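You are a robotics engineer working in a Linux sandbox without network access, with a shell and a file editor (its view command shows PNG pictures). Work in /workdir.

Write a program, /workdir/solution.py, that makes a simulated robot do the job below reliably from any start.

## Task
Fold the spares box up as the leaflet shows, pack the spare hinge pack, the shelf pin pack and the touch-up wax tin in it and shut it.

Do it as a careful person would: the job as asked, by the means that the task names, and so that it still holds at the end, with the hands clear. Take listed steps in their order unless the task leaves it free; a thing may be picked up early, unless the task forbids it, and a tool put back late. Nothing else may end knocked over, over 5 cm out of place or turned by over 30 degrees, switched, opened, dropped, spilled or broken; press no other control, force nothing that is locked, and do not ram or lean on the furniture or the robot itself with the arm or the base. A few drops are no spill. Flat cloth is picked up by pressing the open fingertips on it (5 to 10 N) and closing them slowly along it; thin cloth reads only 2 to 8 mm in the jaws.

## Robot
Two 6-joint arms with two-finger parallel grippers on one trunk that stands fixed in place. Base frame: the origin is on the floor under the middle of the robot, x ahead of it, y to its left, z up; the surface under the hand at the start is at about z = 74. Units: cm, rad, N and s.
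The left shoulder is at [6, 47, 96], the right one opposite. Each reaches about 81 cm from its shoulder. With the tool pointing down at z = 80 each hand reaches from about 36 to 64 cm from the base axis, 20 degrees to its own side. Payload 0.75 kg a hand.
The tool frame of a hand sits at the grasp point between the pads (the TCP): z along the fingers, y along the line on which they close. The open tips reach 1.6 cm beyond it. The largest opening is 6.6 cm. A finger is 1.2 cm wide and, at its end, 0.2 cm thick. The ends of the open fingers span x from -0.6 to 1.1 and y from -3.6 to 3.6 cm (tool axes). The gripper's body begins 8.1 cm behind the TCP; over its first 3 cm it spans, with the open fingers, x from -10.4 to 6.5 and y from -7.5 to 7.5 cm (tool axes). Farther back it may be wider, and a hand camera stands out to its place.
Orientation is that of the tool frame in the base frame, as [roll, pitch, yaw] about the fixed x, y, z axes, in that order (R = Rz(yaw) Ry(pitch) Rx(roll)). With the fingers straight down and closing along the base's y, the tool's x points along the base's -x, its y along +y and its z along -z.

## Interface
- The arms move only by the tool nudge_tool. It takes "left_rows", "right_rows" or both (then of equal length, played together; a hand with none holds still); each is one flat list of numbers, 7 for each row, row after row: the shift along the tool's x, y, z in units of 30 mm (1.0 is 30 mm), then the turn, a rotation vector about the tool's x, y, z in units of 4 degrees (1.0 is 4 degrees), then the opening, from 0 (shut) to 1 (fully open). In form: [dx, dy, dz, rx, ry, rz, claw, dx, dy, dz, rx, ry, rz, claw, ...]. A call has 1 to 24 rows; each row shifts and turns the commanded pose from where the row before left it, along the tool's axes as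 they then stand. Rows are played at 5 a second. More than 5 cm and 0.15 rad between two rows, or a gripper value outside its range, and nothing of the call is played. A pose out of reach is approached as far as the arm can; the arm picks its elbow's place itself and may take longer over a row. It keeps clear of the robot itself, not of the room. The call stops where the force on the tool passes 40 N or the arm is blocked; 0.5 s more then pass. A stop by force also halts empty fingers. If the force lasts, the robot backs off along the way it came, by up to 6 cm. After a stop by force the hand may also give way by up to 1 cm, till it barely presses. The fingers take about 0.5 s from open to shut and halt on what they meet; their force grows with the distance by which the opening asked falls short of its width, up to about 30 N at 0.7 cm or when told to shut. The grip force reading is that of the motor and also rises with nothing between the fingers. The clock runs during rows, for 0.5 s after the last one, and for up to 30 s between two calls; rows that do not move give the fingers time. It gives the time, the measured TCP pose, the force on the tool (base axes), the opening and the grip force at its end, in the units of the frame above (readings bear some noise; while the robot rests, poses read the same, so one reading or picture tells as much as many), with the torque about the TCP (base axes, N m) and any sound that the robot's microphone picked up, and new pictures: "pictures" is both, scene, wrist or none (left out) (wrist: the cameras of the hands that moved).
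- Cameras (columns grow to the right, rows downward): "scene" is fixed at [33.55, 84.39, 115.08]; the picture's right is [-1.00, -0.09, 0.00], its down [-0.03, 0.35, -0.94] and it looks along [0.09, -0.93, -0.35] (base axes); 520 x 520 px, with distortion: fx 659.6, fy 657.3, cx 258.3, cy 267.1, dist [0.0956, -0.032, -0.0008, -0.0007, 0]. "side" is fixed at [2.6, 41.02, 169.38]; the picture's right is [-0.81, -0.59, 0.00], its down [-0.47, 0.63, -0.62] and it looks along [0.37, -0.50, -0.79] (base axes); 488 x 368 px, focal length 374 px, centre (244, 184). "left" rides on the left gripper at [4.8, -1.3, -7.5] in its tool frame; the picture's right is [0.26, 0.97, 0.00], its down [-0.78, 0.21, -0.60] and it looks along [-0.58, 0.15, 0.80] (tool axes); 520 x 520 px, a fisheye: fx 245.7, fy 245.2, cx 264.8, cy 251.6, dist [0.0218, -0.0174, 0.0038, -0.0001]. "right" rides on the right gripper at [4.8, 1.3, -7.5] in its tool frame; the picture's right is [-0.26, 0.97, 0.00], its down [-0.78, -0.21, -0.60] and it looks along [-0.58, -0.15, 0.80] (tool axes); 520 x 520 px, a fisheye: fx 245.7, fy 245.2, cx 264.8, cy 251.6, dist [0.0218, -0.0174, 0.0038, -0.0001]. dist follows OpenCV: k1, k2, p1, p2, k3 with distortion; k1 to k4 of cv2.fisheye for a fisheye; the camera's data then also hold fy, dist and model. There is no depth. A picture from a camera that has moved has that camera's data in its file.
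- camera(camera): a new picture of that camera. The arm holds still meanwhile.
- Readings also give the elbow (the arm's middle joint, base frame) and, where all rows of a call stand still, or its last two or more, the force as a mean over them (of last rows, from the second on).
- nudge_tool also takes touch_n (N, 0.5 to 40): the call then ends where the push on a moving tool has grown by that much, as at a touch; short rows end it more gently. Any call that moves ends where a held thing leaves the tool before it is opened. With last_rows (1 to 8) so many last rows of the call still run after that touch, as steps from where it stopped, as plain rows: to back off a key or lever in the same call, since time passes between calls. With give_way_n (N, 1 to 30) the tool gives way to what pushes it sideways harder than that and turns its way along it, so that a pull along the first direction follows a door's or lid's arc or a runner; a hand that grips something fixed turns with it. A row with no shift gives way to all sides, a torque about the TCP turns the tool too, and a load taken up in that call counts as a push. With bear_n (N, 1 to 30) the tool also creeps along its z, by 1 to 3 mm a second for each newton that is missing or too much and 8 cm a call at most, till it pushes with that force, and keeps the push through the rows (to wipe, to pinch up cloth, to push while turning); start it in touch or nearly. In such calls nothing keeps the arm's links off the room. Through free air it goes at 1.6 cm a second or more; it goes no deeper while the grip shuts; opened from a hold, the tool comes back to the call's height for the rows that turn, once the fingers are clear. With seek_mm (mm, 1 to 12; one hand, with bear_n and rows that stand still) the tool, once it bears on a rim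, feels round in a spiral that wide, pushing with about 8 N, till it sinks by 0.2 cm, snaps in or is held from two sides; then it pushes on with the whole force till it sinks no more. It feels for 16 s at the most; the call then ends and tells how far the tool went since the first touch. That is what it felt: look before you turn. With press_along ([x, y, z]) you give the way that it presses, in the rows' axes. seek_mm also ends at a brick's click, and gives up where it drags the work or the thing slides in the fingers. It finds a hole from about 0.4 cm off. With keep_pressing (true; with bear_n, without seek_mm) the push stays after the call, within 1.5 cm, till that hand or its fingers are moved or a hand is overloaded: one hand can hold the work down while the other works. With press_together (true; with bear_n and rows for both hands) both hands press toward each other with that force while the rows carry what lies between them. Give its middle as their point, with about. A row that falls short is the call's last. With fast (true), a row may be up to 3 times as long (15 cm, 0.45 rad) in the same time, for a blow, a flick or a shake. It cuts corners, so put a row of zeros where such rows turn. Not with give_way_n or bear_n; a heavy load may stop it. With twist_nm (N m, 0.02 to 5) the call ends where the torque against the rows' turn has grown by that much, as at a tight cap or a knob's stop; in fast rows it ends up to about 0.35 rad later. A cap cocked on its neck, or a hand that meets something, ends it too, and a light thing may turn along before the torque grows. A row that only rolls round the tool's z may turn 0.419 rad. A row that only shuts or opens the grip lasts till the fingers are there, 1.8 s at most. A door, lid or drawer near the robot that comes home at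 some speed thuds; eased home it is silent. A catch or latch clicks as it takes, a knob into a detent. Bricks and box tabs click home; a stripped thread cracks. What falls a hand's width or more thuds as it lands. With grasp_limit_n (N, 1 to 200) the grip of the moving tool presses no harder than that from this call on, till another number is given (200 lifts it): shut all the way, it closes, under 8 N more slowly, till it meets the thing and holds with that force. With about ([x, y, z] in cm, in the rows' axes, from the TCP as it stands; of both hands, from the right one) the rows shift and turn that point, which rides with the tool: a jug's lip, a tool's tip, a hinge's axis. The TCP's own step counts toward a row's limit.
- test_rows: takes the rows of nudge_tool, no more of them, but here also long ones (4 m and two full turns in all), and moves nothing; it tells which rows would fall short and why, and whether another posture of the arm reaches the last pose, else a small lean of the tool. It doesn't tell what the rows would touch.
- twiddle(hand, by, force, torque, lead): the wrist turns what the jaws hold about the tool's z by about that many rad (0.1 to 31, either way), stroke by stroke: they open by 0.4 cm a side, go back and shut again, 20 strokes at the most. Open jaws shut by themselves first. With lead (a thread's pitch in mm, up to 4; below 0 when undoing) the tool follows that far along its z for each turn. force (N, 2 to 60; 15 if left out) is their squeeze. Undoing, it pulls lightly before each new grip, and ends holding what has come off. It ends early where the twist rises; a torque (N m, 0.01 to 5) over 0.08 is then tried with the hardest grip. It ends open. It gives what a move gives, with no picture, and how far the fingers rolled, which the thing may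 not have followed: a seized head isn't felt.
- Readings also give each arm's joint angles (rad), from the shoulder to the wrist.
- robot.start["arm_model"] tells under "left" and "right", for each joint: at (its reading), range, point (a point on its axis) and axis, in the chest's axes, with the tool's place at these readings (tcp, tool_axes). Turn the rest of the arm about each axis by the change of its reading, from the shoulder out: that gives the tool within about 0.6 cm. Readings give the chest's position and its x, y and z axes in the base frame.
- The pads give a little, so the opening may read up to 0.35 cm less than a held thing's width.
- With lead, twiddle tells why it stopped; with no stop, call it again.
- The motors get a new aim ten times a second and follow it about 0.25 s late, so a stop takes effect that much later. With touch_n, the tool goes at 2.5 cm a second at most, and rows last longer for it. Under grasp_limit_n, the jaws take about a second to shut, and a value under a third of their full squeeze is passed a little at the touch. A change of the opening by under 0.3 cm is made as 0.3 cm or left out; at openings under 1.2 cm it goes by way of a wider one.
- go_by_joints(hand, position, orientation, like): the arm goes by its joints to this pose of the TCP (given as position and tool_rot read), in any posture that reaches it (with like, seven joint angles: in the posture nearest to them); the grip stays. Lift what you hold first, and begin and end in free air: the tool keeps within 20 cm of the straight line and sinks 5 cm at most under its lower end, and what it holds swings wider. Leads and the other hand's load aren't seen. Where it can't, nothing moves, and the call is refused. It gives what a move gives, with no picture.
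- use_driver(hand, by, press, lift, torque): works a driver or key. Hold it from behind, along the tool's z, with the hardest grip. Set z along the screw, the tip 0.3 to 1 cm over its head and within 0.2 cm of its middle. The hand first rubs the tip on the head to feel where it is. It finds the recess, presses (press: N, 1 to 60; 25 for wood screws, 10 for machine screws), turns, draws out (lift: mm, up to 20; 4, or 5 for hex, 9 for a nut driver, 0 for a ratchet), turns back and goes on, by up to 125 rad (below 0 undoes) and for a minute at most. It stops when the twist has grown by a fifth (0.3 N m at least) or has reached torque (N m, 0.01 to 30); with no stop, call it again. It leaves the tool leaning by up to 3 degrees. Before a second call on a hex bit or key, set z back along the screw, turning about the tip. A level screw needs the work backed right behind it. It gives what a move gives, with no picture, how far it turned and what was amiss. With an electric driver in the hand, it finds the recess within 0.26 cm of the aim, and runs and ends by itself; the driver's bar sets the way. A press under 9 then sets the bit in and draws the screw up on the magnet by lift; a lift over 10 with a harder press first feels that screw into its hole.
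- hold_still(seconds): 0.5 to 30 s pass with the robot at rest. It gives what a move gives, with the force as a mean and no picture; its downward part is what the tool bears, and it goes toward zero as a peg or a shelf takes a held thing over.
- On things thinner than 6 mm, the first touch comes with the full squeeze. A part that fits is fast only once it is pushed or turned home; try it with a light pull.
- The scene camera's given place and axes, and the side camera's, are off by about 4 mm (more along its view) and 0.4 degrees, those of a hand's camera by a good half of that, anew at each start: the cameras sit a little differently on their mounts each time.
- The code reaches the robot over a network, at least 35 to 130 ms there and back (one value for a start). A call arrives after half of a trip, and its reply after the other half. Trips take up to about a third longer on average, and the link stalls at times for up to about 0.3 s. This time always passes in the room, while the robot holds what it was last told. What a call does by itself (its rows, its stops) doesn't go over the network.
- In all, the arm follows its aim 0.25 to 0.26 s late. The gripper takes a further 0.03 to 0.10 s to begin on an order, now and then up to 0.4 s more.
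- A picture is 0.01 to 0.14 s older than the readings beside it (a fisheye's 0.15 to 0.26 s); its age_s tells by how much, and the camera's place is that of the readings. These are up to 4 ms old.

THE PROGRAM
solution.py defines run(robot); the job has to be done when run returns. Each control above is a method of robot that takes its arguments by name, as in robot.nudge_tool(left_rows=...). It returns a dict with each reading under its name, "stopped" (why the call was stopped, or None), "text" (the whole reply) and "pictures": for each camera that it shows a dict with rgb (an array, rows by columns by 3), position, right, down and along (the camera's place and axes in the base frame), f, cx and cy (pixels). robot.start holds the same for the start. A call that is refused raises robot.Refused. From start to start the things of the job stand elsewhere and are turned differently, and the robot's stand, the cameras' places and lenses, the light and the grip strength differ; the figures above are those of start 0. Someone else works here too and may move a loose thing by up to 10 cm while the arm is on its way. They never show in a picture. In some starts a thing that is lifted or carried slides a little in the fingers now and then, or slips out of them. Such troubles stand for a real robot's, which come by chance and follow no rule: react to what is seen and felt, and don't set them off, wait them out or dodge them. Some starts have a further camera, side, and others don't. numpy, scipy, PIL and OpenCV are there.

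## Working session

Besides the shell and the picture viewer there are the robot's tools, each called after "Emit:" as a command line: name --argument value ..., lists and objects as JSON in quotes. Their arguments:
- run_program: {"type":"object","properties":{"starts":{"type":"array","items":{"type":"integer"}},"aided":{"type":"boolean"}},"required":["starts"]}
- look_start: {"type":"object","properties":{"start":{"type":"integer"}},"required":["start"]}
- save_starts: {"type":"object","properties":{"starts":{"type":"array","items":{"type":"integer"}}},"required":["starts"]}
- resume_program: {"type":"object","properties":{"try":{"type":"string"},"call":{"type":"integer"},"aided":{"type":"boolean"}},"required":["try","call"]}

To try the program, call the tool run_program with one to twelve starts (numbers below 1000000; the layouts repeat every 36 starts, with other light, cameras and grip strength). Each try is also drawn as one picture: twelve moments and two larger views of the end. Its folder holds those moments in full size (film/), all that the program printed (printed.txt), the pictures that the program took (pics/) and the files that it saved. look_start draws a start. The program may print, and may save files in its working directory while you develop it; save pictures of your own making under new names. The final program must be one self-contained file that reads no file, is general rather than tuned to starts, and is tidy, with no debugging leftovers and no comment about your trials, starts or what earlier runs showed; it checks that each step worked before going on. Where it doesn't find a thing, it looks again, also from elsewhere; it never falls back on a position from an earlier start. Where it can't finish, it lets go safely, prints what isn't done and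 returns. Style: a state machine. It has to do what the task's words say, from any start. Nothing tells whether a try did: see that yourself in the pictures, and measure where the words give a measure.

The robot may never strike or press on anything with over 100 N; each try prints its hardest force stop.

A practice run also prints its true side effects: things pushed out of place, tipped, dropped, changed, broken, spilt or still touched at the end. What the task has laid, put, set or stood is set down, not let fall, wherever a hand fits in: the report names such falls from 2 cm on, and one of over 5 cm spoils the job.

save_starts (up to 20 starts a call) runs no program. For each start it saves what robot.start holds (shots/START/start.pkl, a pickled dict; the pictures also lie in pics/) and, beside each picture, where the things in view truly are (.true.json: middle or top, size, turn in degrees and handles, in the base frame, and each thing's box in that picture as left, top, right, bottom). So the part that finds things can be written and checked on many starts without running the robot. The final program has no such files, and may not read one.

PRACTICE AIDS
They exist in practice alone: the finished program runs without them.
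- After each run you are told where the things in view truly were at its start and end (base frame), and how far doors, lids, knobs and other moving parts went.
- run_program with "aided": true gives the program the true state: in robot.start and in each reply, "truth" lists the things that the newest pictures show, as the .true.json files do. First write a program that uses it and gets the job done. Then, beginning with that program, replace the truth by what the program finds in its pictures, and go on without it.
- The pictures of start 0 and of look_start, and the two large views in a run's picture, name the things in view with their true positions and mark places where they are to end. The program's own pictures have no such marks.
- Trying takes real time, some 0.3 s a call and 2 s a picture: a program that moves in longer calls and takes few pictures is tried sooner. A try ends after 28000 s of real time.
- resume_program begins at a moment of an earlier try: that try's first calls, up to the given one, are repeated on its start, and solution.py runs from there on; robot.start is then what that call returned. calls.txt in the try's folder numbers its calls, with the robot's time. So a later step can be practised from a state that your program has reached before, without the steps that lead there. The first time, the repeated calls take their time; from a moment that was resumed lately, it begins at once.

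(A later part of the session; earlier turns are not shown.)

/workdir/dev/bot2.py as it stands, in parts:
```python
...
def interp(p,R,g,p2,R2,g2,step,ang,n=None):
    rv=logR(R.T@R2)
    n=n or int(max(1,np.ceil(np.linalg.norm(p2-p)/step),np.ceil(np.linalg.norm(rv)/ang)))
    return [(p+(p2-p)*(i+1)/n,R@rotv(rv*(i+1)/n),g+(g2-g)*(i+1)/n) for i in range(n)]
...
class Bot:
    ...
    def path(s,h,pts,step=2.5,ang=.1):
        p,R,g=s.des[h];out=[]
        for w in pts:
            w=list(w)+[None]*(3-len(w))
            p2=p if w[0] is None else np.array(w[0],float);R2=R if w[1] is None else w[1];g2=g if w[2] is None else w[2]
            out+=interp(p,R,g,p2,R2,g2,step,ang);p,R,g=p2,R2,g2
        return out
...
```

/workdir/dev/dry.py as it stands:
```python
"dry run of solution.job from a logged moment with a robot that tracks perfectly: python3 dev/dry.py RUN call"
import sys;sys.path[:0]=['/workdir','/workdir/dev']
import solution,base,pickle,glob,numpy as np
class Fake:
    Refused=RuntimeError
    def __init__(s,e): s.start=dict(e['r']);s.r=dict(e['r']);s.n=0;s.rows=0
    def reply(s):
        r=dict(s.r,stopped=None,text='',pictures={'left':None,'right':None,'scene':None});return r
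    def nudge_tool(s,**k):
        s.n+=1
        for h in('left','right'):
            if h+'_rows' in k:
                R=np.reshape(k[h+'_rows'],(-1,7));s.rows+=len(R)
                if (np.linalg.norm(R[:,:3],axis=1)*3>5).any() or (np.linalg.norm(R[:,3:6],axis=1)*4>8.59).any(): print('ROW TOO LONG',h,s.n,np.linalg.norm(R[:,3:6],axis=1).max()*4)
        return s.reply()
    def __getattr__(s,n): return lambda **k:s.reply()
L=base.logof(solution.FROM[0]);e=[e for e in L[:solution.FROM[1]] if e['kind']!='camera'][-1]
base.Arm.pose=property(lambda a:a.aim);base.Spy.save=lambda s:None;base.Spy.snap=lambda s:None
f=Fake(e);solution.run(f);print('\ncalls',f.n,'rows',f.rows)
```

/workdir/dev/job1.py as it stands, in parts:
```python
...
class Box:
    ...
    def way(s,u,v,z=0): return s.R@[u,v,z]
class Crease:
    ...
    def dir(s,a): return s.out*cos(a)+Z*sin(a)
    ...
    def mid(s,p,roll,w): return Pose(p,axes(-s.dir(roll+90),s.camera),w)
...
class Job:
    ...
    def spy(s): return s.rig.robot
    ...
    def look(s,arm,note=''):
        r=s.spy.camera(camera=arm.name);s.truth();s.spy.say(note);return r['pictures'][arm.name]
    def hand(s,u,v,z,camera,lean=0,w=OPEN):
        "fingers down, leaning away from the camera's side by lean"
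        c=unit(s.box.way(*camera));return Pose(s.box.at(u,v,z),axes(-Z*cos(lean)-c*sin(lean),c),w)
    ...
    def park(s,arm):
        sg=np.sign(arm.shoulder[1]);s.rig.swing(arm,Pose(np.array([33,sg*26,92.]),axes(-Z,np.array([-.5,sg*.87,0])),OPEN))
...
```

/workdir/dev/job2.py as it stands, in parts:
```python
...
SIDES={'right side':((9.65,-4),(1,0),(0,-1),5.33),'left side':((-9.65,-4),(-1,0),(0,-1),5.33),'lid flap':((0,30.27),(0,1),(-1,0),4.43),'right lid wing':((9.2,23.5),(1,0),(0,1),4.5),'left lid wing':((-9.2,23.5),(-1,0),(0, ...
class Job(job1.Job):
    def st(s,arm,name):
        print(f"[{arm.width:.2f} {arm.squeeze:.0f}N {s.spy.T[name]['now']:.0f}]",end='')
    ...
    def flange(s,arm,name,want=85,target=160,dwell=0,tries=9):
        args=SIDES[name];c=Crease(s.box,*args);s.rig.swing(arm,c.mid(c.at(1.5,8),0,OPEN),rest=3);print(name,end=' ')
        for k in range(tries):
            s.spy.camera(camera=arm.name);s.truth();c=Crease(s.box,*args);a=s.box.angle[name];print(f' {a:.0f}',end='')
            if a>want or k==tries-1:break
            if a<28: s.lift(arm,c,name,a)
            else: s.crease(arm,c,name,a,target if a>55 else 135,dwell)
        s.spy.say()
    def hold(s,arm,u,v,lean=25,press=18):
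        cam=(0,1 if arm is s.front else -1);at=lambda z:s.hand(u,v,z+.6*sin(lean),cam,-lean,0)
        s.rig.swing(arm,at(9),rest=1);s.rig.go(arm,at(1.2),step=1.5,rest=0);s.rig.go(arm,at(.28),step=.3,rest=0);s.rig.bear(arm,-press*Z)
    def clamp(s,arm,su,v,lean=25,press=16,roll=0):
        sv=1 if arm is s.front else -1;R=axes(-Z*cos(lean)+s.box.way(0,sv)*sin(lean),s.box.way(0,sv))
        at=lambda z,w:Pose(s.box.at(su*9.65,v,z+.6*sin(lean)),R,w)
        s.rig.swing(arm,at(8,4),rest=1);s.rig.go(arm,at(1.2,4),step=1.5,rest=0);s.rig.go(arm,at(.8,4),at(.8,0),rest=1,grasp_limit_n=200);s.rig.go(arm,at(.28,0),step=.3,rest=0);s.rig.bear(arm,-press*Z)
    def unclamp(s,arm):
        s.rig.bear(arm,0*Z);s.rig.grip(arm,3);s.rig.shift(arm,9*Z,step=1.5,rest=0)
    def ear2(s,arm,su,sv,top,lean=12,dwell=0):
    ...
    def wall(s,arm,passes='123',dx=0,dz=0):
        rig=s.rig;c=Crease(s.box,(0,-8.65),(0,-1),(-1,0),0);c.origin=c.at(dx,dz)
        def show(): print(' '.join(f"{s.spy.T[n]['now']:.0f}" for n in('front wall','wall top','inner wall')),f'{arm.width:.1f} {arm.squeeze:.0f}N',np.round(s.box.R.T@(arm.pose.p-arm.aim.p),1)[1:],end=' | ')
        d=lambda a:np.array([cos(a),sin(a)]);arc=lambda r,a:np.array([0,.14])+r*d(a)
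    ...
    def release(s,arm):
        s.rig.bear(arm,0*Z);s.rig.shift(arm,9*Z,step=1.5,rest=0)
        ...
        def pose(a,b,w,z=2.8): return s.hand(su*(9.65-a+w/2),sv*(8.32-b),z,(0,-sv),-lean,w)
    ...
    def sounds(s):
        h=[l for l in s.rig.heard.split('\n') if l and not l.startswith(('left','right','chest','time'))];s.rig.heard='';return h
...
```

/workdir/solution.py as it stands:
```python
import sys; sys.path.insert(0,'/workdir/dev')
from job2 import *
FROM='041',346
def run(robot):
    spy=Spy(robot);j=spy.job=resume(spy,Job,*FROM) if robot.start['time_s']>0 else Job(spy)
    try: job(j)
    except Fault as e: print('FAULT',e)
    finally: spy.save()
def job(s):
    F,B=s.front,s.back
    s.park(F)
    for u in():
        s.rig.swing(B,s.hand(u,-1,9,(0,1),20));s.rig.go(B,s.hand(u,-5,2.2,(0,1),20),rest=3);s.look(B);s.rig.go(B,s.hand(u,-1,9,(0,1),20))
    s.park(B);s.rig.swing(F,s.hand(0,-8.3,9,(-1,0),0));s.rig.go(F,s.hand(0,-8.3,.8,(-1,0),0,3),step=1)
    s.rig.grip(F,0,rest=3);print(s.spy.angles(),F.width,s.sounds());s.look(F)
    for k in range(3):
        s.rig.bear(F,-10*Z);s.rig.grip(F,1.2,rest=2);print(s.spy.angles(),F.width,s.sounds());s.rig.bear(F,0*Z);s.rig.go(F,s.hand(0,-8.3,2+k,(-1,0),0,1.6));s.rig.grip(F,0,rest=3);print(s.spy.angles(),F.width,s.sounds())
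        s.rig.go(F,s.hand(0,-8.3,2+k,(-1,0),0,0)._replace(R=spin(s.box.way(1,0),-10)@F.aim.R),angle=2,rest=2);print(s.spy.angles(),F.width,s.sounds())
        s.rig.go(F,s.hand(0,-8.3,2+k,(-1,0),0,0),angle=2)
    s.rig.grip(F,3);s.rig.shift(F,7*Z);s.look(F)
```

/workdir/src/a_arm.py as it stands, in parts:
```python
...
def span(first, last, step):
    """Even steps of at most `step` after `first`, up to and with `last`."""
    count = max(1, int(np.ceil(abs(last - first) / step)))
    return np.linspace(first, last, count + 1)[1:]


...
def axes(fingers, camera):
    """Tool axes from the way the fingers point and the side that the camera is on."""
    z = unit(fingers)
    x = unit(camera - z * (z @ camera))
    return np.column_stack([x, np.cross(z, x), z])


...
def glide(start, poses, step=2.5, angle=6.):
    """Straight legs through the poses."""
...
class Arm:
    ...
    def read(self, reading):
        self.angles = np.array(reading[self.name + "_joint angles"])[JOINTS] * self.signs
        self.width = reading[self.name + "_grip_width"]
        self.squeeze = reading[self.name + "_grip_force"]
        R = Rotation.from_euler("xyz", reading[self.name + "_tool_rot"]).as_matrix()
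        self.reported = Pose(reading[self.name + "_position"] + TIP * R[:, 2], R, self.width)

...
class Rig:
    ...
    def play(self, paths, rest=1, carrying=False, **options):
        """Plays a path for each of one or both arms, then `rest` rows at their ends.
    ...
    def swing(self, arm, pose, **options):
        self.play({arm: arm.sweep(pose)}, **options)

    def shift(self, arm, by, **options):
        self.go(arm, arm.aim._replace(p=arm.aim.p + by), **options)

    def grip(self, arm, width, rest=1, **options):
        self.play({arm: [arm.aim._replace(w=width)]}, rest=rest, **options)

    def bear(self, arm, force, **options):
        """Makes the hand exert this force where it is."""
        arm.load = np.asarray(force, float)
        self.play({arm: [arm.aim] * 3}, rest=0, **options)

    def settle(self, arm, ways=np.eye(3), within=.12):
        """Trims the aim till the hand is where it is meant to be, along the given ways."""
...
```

```bash
cd /workdir
cat >> dev/job2.py <<'E'
    def slide(s,arm,x,y,yaw):
        rig=s.rig;at=lambda z,w:s.hand(0,-8.33,z,(-1,0),0,w)
        rig.swing(arm,at(9,3.5),rest=2);s.look(arm);rig.go(arm,at(3,3.5),step=1.2,rest=0);rig.grip(arm,0,rest=2,grasp_limit_n=200)
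        o,y0=s.box.origin,s.box.yaw;goal=np.array([x,y,74.]);path=[]
        for t in span(0,1,1/max(np.linalg.norm(goal-o)/1.2,abs(yaw-y0)/3)):
            s.box.origin=o+t*(goal-o);s.box.yaw=y0+t*(yaw-y0);path.append(at(3,0))
        rig.play({arm:path},rest=2);rig.go(arm,at(3,3.5));rig.go(arm,at(9,3.5),rest=3);s.look(arm,'slid')
    def push2(s,arm,name,top,cam,lean=12,dwell=0):
        rig=s.rig;uv,out,_,L=SIDES[name];c=Crease(s.box,uv,out,cam,L);rest=s.box.angle[name];w=6.5;r=L-1.2
        R=axes(-Z*cos(lean)+c.camera*sin(lean),c.camera)
        def pad(x,z): return Pose(c.at(x-w/2,z),R,w)
        def at(a):
            if a<=90: return pad(L*cos(a)+.14*sin(a),max(.7,L*sin(a)-np.interp(a,[30,90],[2,L-r-.14])))
            return pad(r*cos(a)+.14*sin(a),.14+r*sin(a)-.14*cos(a))
        p=at(rest);p=p._replace(p=p.p+c.out*.9)
        rig.swing(arm,p._replace(p=np.r_[p.p[:2],82]));rig.go(arm,p,step=1.2,rest=0)
        rig.play({arm:glide(p,[at(rest)],.4)+[at(a) for a in span(rest,top-12,5)]},rest=0)
        arm.load=3*c.dir(top+90);rig.play({arm:[at(a) for a in span(top-12,top,3)]},rest=2);rig.settle(arm,c.dir(top+90),.1);s.st(arm,name)
        if dwell: s.spy.hold_still(seconds=dwell)
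        arm.load=arm.trim=0*Z;rig.play({arm:[at(a) for a in span(top,75,7)]},rest=0);rig.shift(arm,(82-arm.aim.p[2])*Z,rest=3);s.look(arm,'pushed')
E
python3 - <<'E'
s=open('/workdir/solution.py').read()
i=s.index("    F,B=s.front")
s=s[:i].replace("'041',346","'043',376")+'''    F,B=s.front,s.back
    s.slide(F,35.5,-2,0)
    for su in(1,-1):
        s.park(B);s.clamp(F,su,-1.5,lean=15);s.ear2(B,su,1,152,lean=20 if su>0 else 12,dwell=15);s.unclamp(F)
    s.park(B);s.slide(F,40,-10,0);s.park(F)
    for n in('right lid wing','left lid wing'): s.flange(B,n,want=24)
    s.park(B);s.hold(F,0,16.2,lean=30)
    for n in('right lid wing','left lid wing'): s.push2(B,n,148,(0,-1),dwell=15)
    s.push2(B,'lid flap',168,(-1,0),lean=0,dwell=30)
    s.park(B);s.release(F);s.look(F)
'''
open('/workdir/solution.py','w').write(s)
E
python3 dev/dry.py 2>&1 | tail -3 | cut -c1-300
```

```text
FAULT the left hand can't reach [54.9  3.  82. ]

calls 12 rows 61
```

```bash
cd /workdir; sed -i 's/^f=Fake(e);/solution.Job.truth=lambda s:None\nf=Fake(e);/' dev/dry.py; python3 dev/dry.py 2>&1 | tail -3 | cut -c1-300
```

```text
#620  ls=90? rs=90? lfe=90? rfe=90? lbe=-25? rbe=-22? fw=90? top=79? in=100? flap=25? lw=14? rw=16? | 40.7 -6.0 -4 

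calls 211 rows 1662
```

Emit:
resume_program --try "043_start35" --call 376 --aided true

```text
start 35: the program ran to its end; ended at 1122 s after 119 calls; force stops 0; side effects: none; picture: runs/044_start35/film.png
truly, at the start (base frame, cm): spares box middle [37.0, -6.8, 74.1], turned -10.0 degrees; spare hinge pack middle [43.9, -41.1, 75.2], turned -14.0 degrees; spares box inside top [37.1, -6.7, 74.3], turned -10.0 degrees; shelf pin pack middle [34.0, -39.6, 75.1], turned -86.0 degrees; touch-up wax tin middle [58.3, 32.4, 75.2], turned 144.0 degrees; spares box back wall middle [39.1, 4.3, 74.1], turned to -0.0 degrees (shut 90.0, open 0.0); spares box left back ear middle [27.0, 6.5, 74.1], turned to 0.0 degrees (shut 90.0, open 0.0); spares box left side middle [24.9, -4.6, 74.1], turned to 0.0 degrees (shut 90.0, open 0.0); spares box lid middle [41.0, 14.9, 74.1], turned to 0.0 degrees (shut 90.0, open 0.0); spares box left lid wing middle [30.0, 17.3, 74.1], turned to 0.0 degrees (shut 90.0, open 0.0); spares box right back ear middle [51.2, 2.0, 74.1], turned to 0.0 degrees (shut 90.0, open 0.0); spares box right side middle [49.1, -9.0, 74.1], turned to 0.0 degrees (shut 90.0, open 0.0); spares box right lid wing middle [52.2, 13.2, 74.1], turned to 0.0 degrees (shut 90.0, open 0.0); spares box front wall middle [35.0, -18.0, 74.1], turned to -0.0 degrees (shut 90.0, open 0.0); spares box left front ear middle [22.9, -15.7, 74.1], turned to -0.0 degrees (shut 90.0, open 0.0); spares box inner wall middle [33.9, -23.8, 74.1], turned to -0.0 degrees (shut 90.0, open 0.0)
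truly, at the end (base frame, cm): spares box middle [39.9, -10.7, 74.2], turned 2.0 degrees; spare hinge pack middle [43.9, -41.1, 75.2], turned -14.0 degrees; shelf pin pack middle [34.0, -39.6, 75.1], turned -86.0 degrees; touch-up wax tin middle [58.3, 32.4, 75.2], turned 144.0 degrees; spares box back wall middle [39.5, 0.7, 74.2], turned to -0.0 degrees (shut 90.0, open 0.0); spares box right back ear middle [46.4, -1.9, 76.8], turned to 85.6 degrees (shut 90.0, open 0.0); spares box left back ear middle [32.9, -2.5, 76.8], turned to 88.0 degrees (shut 90.0, open 0.0); spares box lid middle [39.2, 11.4, 74.1], turned to 0.0 degrees (shut 90.0, open 0.0); spares box right lid wing middle [48.3, 12.1, 76.2], turned to 89.7 degrees (shut 90.0, open 0.0); spares box left lid wing middle [29.9, 11.5, 76.2], turned to 88.6 degrees (shut 90.0, open 0.0); spares box lid flap middle [38.9, 19.1, 76.3], turned to 103.5 degrees (shut 90.0, open 0.0); spares box left side middle [30.3, -11.0, 76.8], turned to 90.2 degrees (shut 90.0, open 0.0); spares box right side middle [49.6, -10.3, 76.8], turned to 89.8 degrees (shut 90.0, open 0.0); spares box wall top middle [40.2, -19.0, 79.5], turned to 79.8 degrees (shut 90.0, open 0.0); spares box inner wall middle [40.2, -18.6, 77.0], turned to 99.3 degrees (shut 90.0, open 0.0); spares box front wall middle [40.3, -19.3, 76.8], turned to 89.6 degrees (shut 90.0, open 0.0)
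truly, parts that move: spares box back wall turns from 90 (shut) to 0 (open) degrees: -0 at the start, -0.8 to 1.8 on the way, -0 at the end; spares box left back ear turns from 90 (shut) to 0 (open) degrees: 0 at the start, -25.5 to 148.2 on the way, 88 at the end; spares box left side turns from 90 (shut) to 0 (open) degrees: 0 at the start, 0 to 90.3 on the way, 90.2 at the end; spares box lid turns from 90 (shut) to 0 (open) degrees: 0 at the start, -0.1 to 0.3 on the way, 0 at the end; spares box left lid wing turns from 90 (shut) to 0 (open) degrees: 0 at the start, 0 to 148.7 on the way, 88.6 at the end; spares box right back ear turns from 90 (shut) to 0 (open) degrees: 0 at the start, -22.3 to 144.4 on the way, 85.6 at the end; spares box right side turns from 90 (shut) to 0 (open) degrees: 0 at the start, 0 to 90 on the way, 89.8 at the end; spares box right lid wing turns from 90 (shut) to 0 (open) degrees: 0 at the start, 0 to 151.2 on the way, 89.7 at the end
#378  ls=90 rs=90 lfe=90? rfe=90? lbe=-25 rbe=-22 fw=90 top=79 in=100 flap=25 lw=14 rw=16? | 40.7 -6.0 -4 
#384 slid ls=90 rs=90 lfe=90? rfe=90? lbe=-25 rbe=-22 fw=90 top=79 in=100 flap=25 lw=14 rw=16? | 35.4 -2.1 0 
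[0.00 20N 89][0.00 20N 142]#400 ear ls=90 rs=90 lfe=90? rfe=90? lbe=-26 rbe=86 fw=90 top=79 in=100 flap=25? lw=14 rw=16 | 35.4 -1.9 -1 
[0.00 20N 97][0.00 20N 147]#420 ear ls=90 rs=90 lfe=90? rfe=90? lbe=88 rbe=86 fw=90 top=80 in=100 flap=25? lw=14 rw=17 | 35.4 -1.6 -1 
#427  ls=90 rs=90 lfe=90? rfe=90? lbe=88 rbe=86 fw=90 top=80 in=100 flap=25 lw=14 rw=17? | 35.4 -1.6 -1 
#433 slid ls=90 rs=90 lfe=90? rfe=90? lbe=88 rbe=86 fw=90 top=80 in=99 flap=25 lw=14 rw=17? | 39.9 -10.4 0 
right lid wing  17[3.81 8N 74] 35#445 ls=90 rs=90? lfe=90? rfe=90 lbe=88? rbe=86 fw=90 top=80 in=99 flap=25 lw=14 rw=35 | 39.5 -10.6 2 
left lid wing  14[3.78 8N 70] 33#457 ls=90 rs=90? lfe=90? rfe=90? lbe=88 rbe=86 fw=90 top=80 in=99 flap=25 lw=33 rw=35 | 39.7 -10.8 1 
[6.56 1N 140]#473 pushed ls=90 rs=90 lfe=90? rfe=90? lbe=88 rbe=86 fw=90? top=80 in=99 flap=25 lw=33 rw=90 | 39.9 -10.6 3 
[6.59 2N 144]#482 pushed ls=90 rs=90 lfe=90? rfe=90? lbe=88 rbe=86 fw=90? top=80 in=99 flap=25 lw=89 rw=90 | 39.9 -10.7 2 
[6.53 0N 167]#491 pushed ls=90 rs=90 lfe=90? rfe=90? lbe=88 rbe=86 fw=90? top=80 in=99 flap=104 lw=89 rw=90 | 39.9 -10.7 2 
#495  ls=90 rs=90 lfe=90? rfe=90? lbe=88 rbe=86 fw=90? top=80 in=99 flap=104 lw=89 rw=90 | 39.9 -10.7 2
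```

```bash
cd /workdir; cat >> dev/job2.py <<'E'
    def lidshow(s,arm):
        print(' '.join(f"{s.spy.T[n]['now']:.0f}" for n in('back wall','lid','lid flap','left lid wing','right lid wing')),np.round(s.box.R.T@(arm.pose.p-arm.aim.p),1)[1:],*s.sounds(),end=' | ')
    def lidlift(s,arm,top=50):
        rig=s.rig;c=Crease(s.box,(0,8.65),(0,1),(-1,0),0)
        at=lambda a,w,up=0:c.mid(c.origin+21.35*c.dir(a)+(2.2+up)*c.dir(a+90),5+a*.6,w)
        rig.swing(arm,at(0,4,6),rest=1);rig.go(arm,at(0,4),step=1.2,rest=0);rig.grip(arm,0,rest=2,grasp_limit_n=200)
        rig.play({arm:[at(a,0) for a in span(0,top,3)]});s.lidshow(arm);s.spy.hold_still(seconds=6)
        rig.play({arm:[at(a,0) for a in span(top,20,4)]});rig.go(arm,at(20,5),at(20,5,6),rest=3);s.lidshow(arm);s.look(arm,'lifted')
    def lidpose(s,x,z,lean):
        return s.hand(0,8.65+x,z,(0,1),-lean,0)
    def lidraise(s,arm,top=92,R=14.3):
        rig=s.rig;a0=s.box.angle['back wall']+s.box.angle['lid']*.75;zc=21.6*sin(a0);xc=21.6*cos(a0)
        lean=60;z=max(zc-2.5,2.3)
        rig.swing(arm,s.lidpose(xc+4,z+9,lean));rig.go(arm,s.lidpose(xc+4,z,lean),s.lidpose(xc-1.5,z,lean),step=1.2);s.lidshow(arm)
        a1=np.degrees(np.arctan2(z,xc-1.5));r1=np.hypot(z,xc-1.5)
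        at=lambda a:s.lidpose(*(np.interp(a,[a1,60],[r1,R])*np.array([cos(a),sin(a)])+.2*np.array([sin(a),-cos(a)])+[0,.14]),np.interp(a,[a1,25,50,90],[60,72,72,45]))
        for a,b in((a1,35),(35,60),(60,top)): rig.play({arm:[at(t) for t in span(a,b,4)]});s.lidshow(arm)
        s.spy.hold_still(seconds=10)
        rig.play({arm:[at(t) for t in span(top,45,5)]});rig.shift(arm,s.box.way(0,4,-2),rest=3);s.lidshow(arm);s.look(arm,'raised')
    def shut(s,arm,r=9):
        rig=s.rig
        at=lambda b,l,lean:s.lidpose(5.3*cos(b)+r*cos(b+l)+.2*sin(b+l),.14+5.3*sin(b)+r*sin(b+l)-.2*cos(b+l),lean)
        rig.play({arm:[at(b,0,np.interp(b,[50,90],[72,45])) for b in span(45,89,4)]});s.lidshow(arm)
        for a,b in((0,30),(30,55),(55,70),(70,80),(80,90)):
            rig.play({arm:[at(89,l,45-l*.2) for l in span(a,b,4)]});s.lidshow(arm)
        rig.bear(arm,-6*Z);s.spy.hold_still(seconds=20);s.lidshow(arm);rig.bear(arm,0*Z)
        for k in(1,2,3): rig.shift(arm,k*Z,step=.5,rest=4);s.lidshow(arm)
    def brace(s,arm,press=12,lean=42):
        at=lambda z:s.hand(0,-8.75,z,(0,1),-lean,0)
        s.rig.swing(arm,at(10),rest=1);s.rig.go(arm,at(6.8),step=1.2,rest=0);s.rig.go(arm,at(5.9),step=.3,rest=0);s.rig.bear(arm,-press*Z)
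E
python3 - <<'E'
s=open('/workdir/solution.py').read()
i=s.index("    F,B=s.front")
s=s[:i].replace("'043',376","'044',495")+'''    F,B=s.front,s.back
    s.slide(F,38,-5,0);s.hold(F,0,-2,lean=25);s.look(F)
    s.lidlift(B);s.lidraise(B)
    s.release(F);s.brace(F);s.look(F)
    s.shut(B);s.release(F);s.look(F)
'''
open('/workdir/solution.py','w').write(s)
E
python3 dev/dry.py 2>&1 | tail -3 | cut -c1-300
```

```text
-0 0 104 89 90 [0. 0.] | FAULT the left hand can't reach [38.  20.4 81.5]

calls 18 rows 159
```

```bash
cd /workdir; cat solution.py; ls; ls runs | tail -5; wc -l src/*.py dev/*.py
```

```text
import sys; sys.path.insert(0,'/workdir/dev')
from job2 import *
FROM='044',495
def run(robot):
    spy=Spy(robot);j=spy.job=resume(spy,Job,*FROM) if robot.start['time_s']>0 else Job(spy)
    try: job(j)
    except Fault as e: print('FAULT',e)
    finally: spy.save()
def job(s):
    F,B=s.front,s.back
    s.slide(F,38,-5,0);s.hold(F,0,-2,lean=25);s.look(F)
    s.lidlift(B);s.lidraise(B)
    s.release(F);s.brace(F);s.look(F)
    s.shut(B);s.release(F);s.look(F)
dev
pics
runs
shots
solution.py
src
start0
tools
v
040_start35
041_start35
042_start35
043_start35
044_start35
  296 src/a_arm.py
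   33 dev/base.py
   60 dev/bot.py
  119 dev/bot2.py
   20 dev/dry.py
   89 dev/job1.py
  197 dev/job2.py
   32 dev/kin.py
   31 dev/prim.py
   46 dev/vis0.py
  923 total
```

```bash
cd /workdir; cat src/a_arm.py
```

```text
import re
from collections import namedtuple

import cv2
import numpy as np
from scipy.ndimage import map_coordinates
from scipy.spatial.transform import Rotation

X, Y, Z = np.eye(3)


class Fault(Exception):
    """A step has not gone as planned."""


def unit(v):
    return np.asarray(v, float) / np.linalg.norm(v)


def cos(degrees):
    return np.cos(np.radians(degrees))


def sin(degrees):
    return np.sin(np.radians(degrees))


def turn(vector):
    """The rotation matrix of a rotation vector (rad)."""
    return cv2.Rodrigues(np.asarray(vector, float))[0]


def spin(axis, degrees):
    return turn(np.radians(degrees) * np.asarray(axis))


def turn_of(matrix):
    return Rotation.from_matrix(matrix).as_rotvec()


def span(first, last, step):
    """Even steps of at most `step` after `first`, up to and with `last`."""
    count = max(1, int(np.ceil(abs(last - first) / step)))
    return np.linspace(first, last, count + 1)[1:]


# ---------------------------------------------------------------------------------- arms

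TIP = 1.6           # from the TCP to the fingertips
OPEN = 6.6          # widest opening
JOINTS = [0, 1, 3, 4, 5, 6]
SOFTNESS = np.array([.003, .002, .003, .008, .008, .01])    # rad per N m
STICTION = np.array([.002, .014, .008, .003, .003, .005])   # rad by which a joint trails

# p: the point between the fingertips, R: the tool's axes, w: the opening
Pose = namedtuple("Pose", "p R w")


def axes(fingers, camera):
    """Tool axes from the way the fingers point and the side that the camera is on."""
    z = unit(fingers)
    x = unit(camera - z * (z @ camera))
    return np.column_stack([x, np.cross(z, x), z])


def between(start, end, t):
    return Pose(start.p + t * (end.p - start.p), start.R @ turn(t * turn_of(start.R.T @ end.R)),
                start.w + t * (end.w - start.w))


def strides(start, end, step, angle):
    """How many rows of at most `step` cm and `angle` degrees lie between two poses."""
    twist = np.degrees(np.linalg.norm(turn_of(start.R.T @ end.R)))
    return max(1, int(np.ceil(max(np.linalg.norm(end.p - start.p) / step, twist / angle) - 1e-6)))


def glide(start, poses, step=2.5, angle=6.):
    """Straight legs through the poses."""
    rows = []
    for end in poses:
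        count = strides(start, end, step, angle)
        rows += [between(start, end, (k + 1) / count) for k in range(count)]
        start = end
    return rows


class Arm:
    """Kinematics of one arm, and the commands that make up for its sag and friction."""

    def __init__(self, name, reading):
        model = reading["arm_model"][name]
        points = np.array(model["point"])[JOINTS] + reading["chest position"]
        hinges = np.array(model["axis"])[JOINTS]
        up = np.sign(hinges[0, 2])
        self.name = name
        self.signs = np.array([up, 1, 1, up, 1, up])
        self.limits = np.array(model["range"])[JOINTS]
        self.shoulder = points[1]
        tcp = np.array(model["tcp"]) + reading["chest position"]
        self.upper = np.linalg.norm(points[2] - points[1])
        self.fore = np.linalg.norm(points[4] - points[2])
        self.hand = np.linalg.norm(tcp - points[4]) + TIP
        rise = points[2] - points[1]
        self.crank = np.arctan2(rise @ np.cross(hinges[1], Z), rise[2]) - model["at"][1]
        self.offset = np.zeros(6)       # true joint angles less those that are read
        self.heading = np.zeros(6)      # the way each joint last moved
        self.load = np.zeros(3)         # the force that the hand is to exert
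        self.borne = np.zeros(3)        # the force that it has been exerting
        self.trim = np.zeros(3)         # added to the aim where the hand has been found to lag
        self.read(reading)
        self.command = self.reported
        self.aim = self.pose
        self.meant = self.angles        # the joint angles last aimed at

    def read(self, reading):
        self.angles = np.array(reading[self.name + "_joint angles"])[JOINTS] * self.signs
        self.width = reading[self.name + "_grip_width"]
        self.squeeze = reading[self.name + "_grip_force"]
        R = Rotation.from_euler("xyz", reading[self.name + "_tool_rot"]).as_matrix()
        self.reported = Pose(reading[self.name + "_position"] + TIP * R[:, 2], R, self.width)

    @property
    def pose(self):
        """Where the hand truly is."""
        return Pose(*self.forward(self.angles + self.offset)[:2], self.width)

    def forward(self, q):
        """Fingertip point, tool axes, and a point and the axis of every joint."""
        frames = [np.eye(3)]
        for axis, angle in zip((Z, Y, Y, Z, Y, Z), q):
            frames.append(frames[-1] @ turn(axis * angle))
        elbow = self.shoulder + frames[2] @ turn(Y * self.crank)[:, 2] * self.upper
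        wrist = elbow + frames[3][:, 2] * self.fore
        points = np.array([self.shoulder, self.shoulder, elbow, wrist, wrist, wrist])
        hinges = np.array([f[:, k] for f, k in zip(frames, (2, 1, 1, 2, 1, 2))])
        return wrist + frames[6][:, 2] * self.hand, frames[6], points, hinges

    def inverse(self, pose):
        """Joint angles for a pose, elbow up, or None where it is out of reach."""
        x, y, z = pose.p - self.hand * pose.R[:, 2] - self.shoulder
        reach = np.sqrt(x * x + y * y + z * z)
        if not 20 < reach < self.upper + self.fore - .3:
            return None
        slant = np.arctan2(np.hypot(x, y), z)
        excess = (self.upper ** 2 - self.fore ** 2) / reach
        upper = slant - np.arccos((reach + excess) / (2 * self.upper)) - self.crank
        fore = slant + np.arccos((reach - excess) / (2 * self.fore))
        waist = np.arctan2(y, x)
        R = (turn(Z * waist) @ turn(Y * fore)).T @ pose.R
        q = np.array([waist, upper, fore - upper, np.arctan2(R[1, 2], R[0, 2]),
                      np.arccos(np.clip(R[2, 2], -1, 1)), np.arctan2(R[2, 1], -R[2, 0])])
        read = (q - self.offset) * self.signs
        inside = (read > self.limits[:, 0] + .02) & (read < self.limits[:, 1] - .02)
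        return q if inside.all() else None

    def solve(self, pose):
        q = self.inverse(pose)
        if q is None:
            raise Fault(f"the {self.name} hand can't reach {np.round(pose.p, 1)}")
        return q

    def sag(self, q, force):
        """How far the joints give under the arm's weight and a force that the hand exerts."""
        tip, R, points, hinges = self.forward(q)
        elbow, wrist = points[2], points[3]
        weights = ((1, .8, self.shoulder + .7 * (elbow - self.shoulder)),
                   (2, .32, elbow + (wrist - elbow) / 3),
                   (3, .41, wrist + (elbow - wrist) / 6),
                   (4, .12, wrist + 5 * R[:, 2]),
                   (5, .7, tip - 14.1 * R[:, 2] - R[:, 0]))
        moment = np.cross(tip - points, -force)
        for last, mass, centre in weights:
            moment[:last + 1] += np.cross(centre - points[:last + 1], -9.81 * mass * Z)
        return SOFTNESS * (moment * hinges).sum(1) / 100

    def commands(self, path):
        """For each pose of the path, the command that brings the hand there."""
        angles = [self.solve(pose._replace(p=pose.p + self.trim)) for pose in path]
        result = []
        for k, (pose, q) in enumerate(zip(path, angles)):
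            self.heading = np.clip(self.heading + (q - self.meant) / .002, -1, 1)
            self.meant = q
            force = self.borne + (self.load - self.borne) * min(1, (k + 1) / 3)
            asked = q - self.offset - self.sag(q, force) + STICTION * self.heading
            result.append(Pose(*self.forward(asked)[:2], pose.w))
        self.borne = self.load
        return result

    def rows(self, commands):
        """The commands as the flat list that nudge_tool takes."""
        numbers, last = [], self.command
        for pose in commands:
            shift = (pose.p - TIP * pose.R[:, 2]) - (last.p - TIP * last.R[:, 2])
            numbers += [*(last.R.T @ shift / 3), *(np.degrees(turn_of(last.R.T @ pose.R)) / 4),
                        np.clip(pose.w / OPEN, 0, 1)]
            last = pose
        return [float(n) for n in numbers]

    def sweep(self, pose):
        """A path to the pose on which the joints turn evenly; it never sinks under its ends."""
        first, last = self.inverse(self.aim), self.solve(pose)
        if first is None:
            first = self.angles + self.offset
        path = []
        for t in span(0, 1, 1 / max(1, np.abs(last - first).max() / .02)):
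            R = self.forward(first + t * (last - first))[1]
            p = self.aim.p + t * (pose.p - self.aim.p)
            step = Pose(p, R, self.aim.w + t * (pose.w - self.aim.w))
            if self.inverse(step) is None:
                step = step._replace(p=self.forward(first + t * (last - first))[0])
            path.append(step)
        thinned = [self.aim]
        for pose, following in zip(path, path[1:]):
            if (np.linalg.norm(following.p - thinned[-1].p) > 2.8
                    or np.linalg.norm(turn_of(thinned[-1].R.T @ following.R)) > .115):
                thinned.append(pose)
        return thinned[1:] + path[-1:]


class Rig:
    """Plays paths on the robot and keeps the arms' readings."""

    def __init__(self, robot):
        self.robot = robot
        self.arms = {name: Arm(name, robot.start) for name in ("left", "right")}
        self.heard = ""

    def take(self, reply):
        for arm in self.arms.values():
            arm.read(reply)
        self.heard += reply["text"]

    def play(self, paths, rest=1, carrying=False, **options):
        """Plays a path for each of one or both arms, then `rest` rows at their ends.

        Card that slides out of the jaws ends a call; unless `carrying`, the paths then go on.
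        """
        length = max(map(len, paths.values())) + rest
        keys = {arm: [arm.aim] + path + path[-1:] * (length - len(path))
                for arm, path in paths.items()}
        counts = [max(strides(*key[k:k + 2], 3, 6.7) for key in keys.values())
                  for k in range(length)]
        paths = {arm: [between(*key[k:k + 2], (i + 1) / count) for k, count in enumerate(counts)
                       for i in range(count)] for arm, key in keys.items()}
        for arm, path in paths.items():
            for pose in path:
                arm.solve(pose)
        commands = {arm: arm.commands(path) for arm, path in paths.items()}
        first = 0
        while first < sum(counts):
            end = min(first + 24, sum(counts))
            rows = {arm.name + "_rows": arm.rows(commands[arm][first:end]) for arm in paths}
            reply = self.robot.nudge_tool(**rows, **options)
            for arm in paths:
                arm.command, arm.aim = commands[arm][end - 1], paths[arm][end - 1]
            self.take(reply)
            trouble = reply["stopped"] or "out of reach" in reply["text"] and "a hand fell short"
            if trouble:
                slid = re.search(r"row (\d+).*left the tool", trouble)
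                for arm in paths:
                    arm.command = arm.reported._replace(w=arm.aim.w)
                if slid and not carrying:
                    end = first + int(slid[1]) - 1
                else:
                    for arm in paths:
                        arm.aim = arm.pose._replace(w=arm.aim.w)
                        arm.load = arm.borne = arm.trim = np.zeros(3)
                    raise Fault(trouble)
            first = end

    def go(self, arm, *poses, step=2.5, angle=6., **options):
        self.play({arm: glide(arm.aim, poses, step, angle)}, **options)

    def swing(self, arm, pose, **options):
        self.play({arm: arm.sweep(pose)}, **options)

    def shift(self, arm, by, **options):
        self.go(arm, arm.aim._replace(p=arm.aim.p + by), **options)

    def grip(self, arm, width, rest=1, **options):
        self.play({arm: [arm.aim._replace(w=width)]}, rest=rest, **options)

    def bear(self, arm, force, **options):
        """Makes the hand exert this force where it is."""
        arm.load = np.asarray(force, float)
        self.play({arm: [arm.aim] * 3}, rest=0, **options)

    def settle(self, arm, ways=np.eye(3), within=.12):
        """Trims the aim till the hand is where it is meant to be, along the given ways."""
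        ways = np.atleast_2d(ways)
        for _ in range(3):
            lag = ways @ (arm.aim.p - arm.pose.p)
            if np.linalg.norm(lag) < within:
                return
            arm.trim = arm.trim + np.clip(lag, -.8, .8) @ ways
            self.play({arm: [arm.aim]})
```

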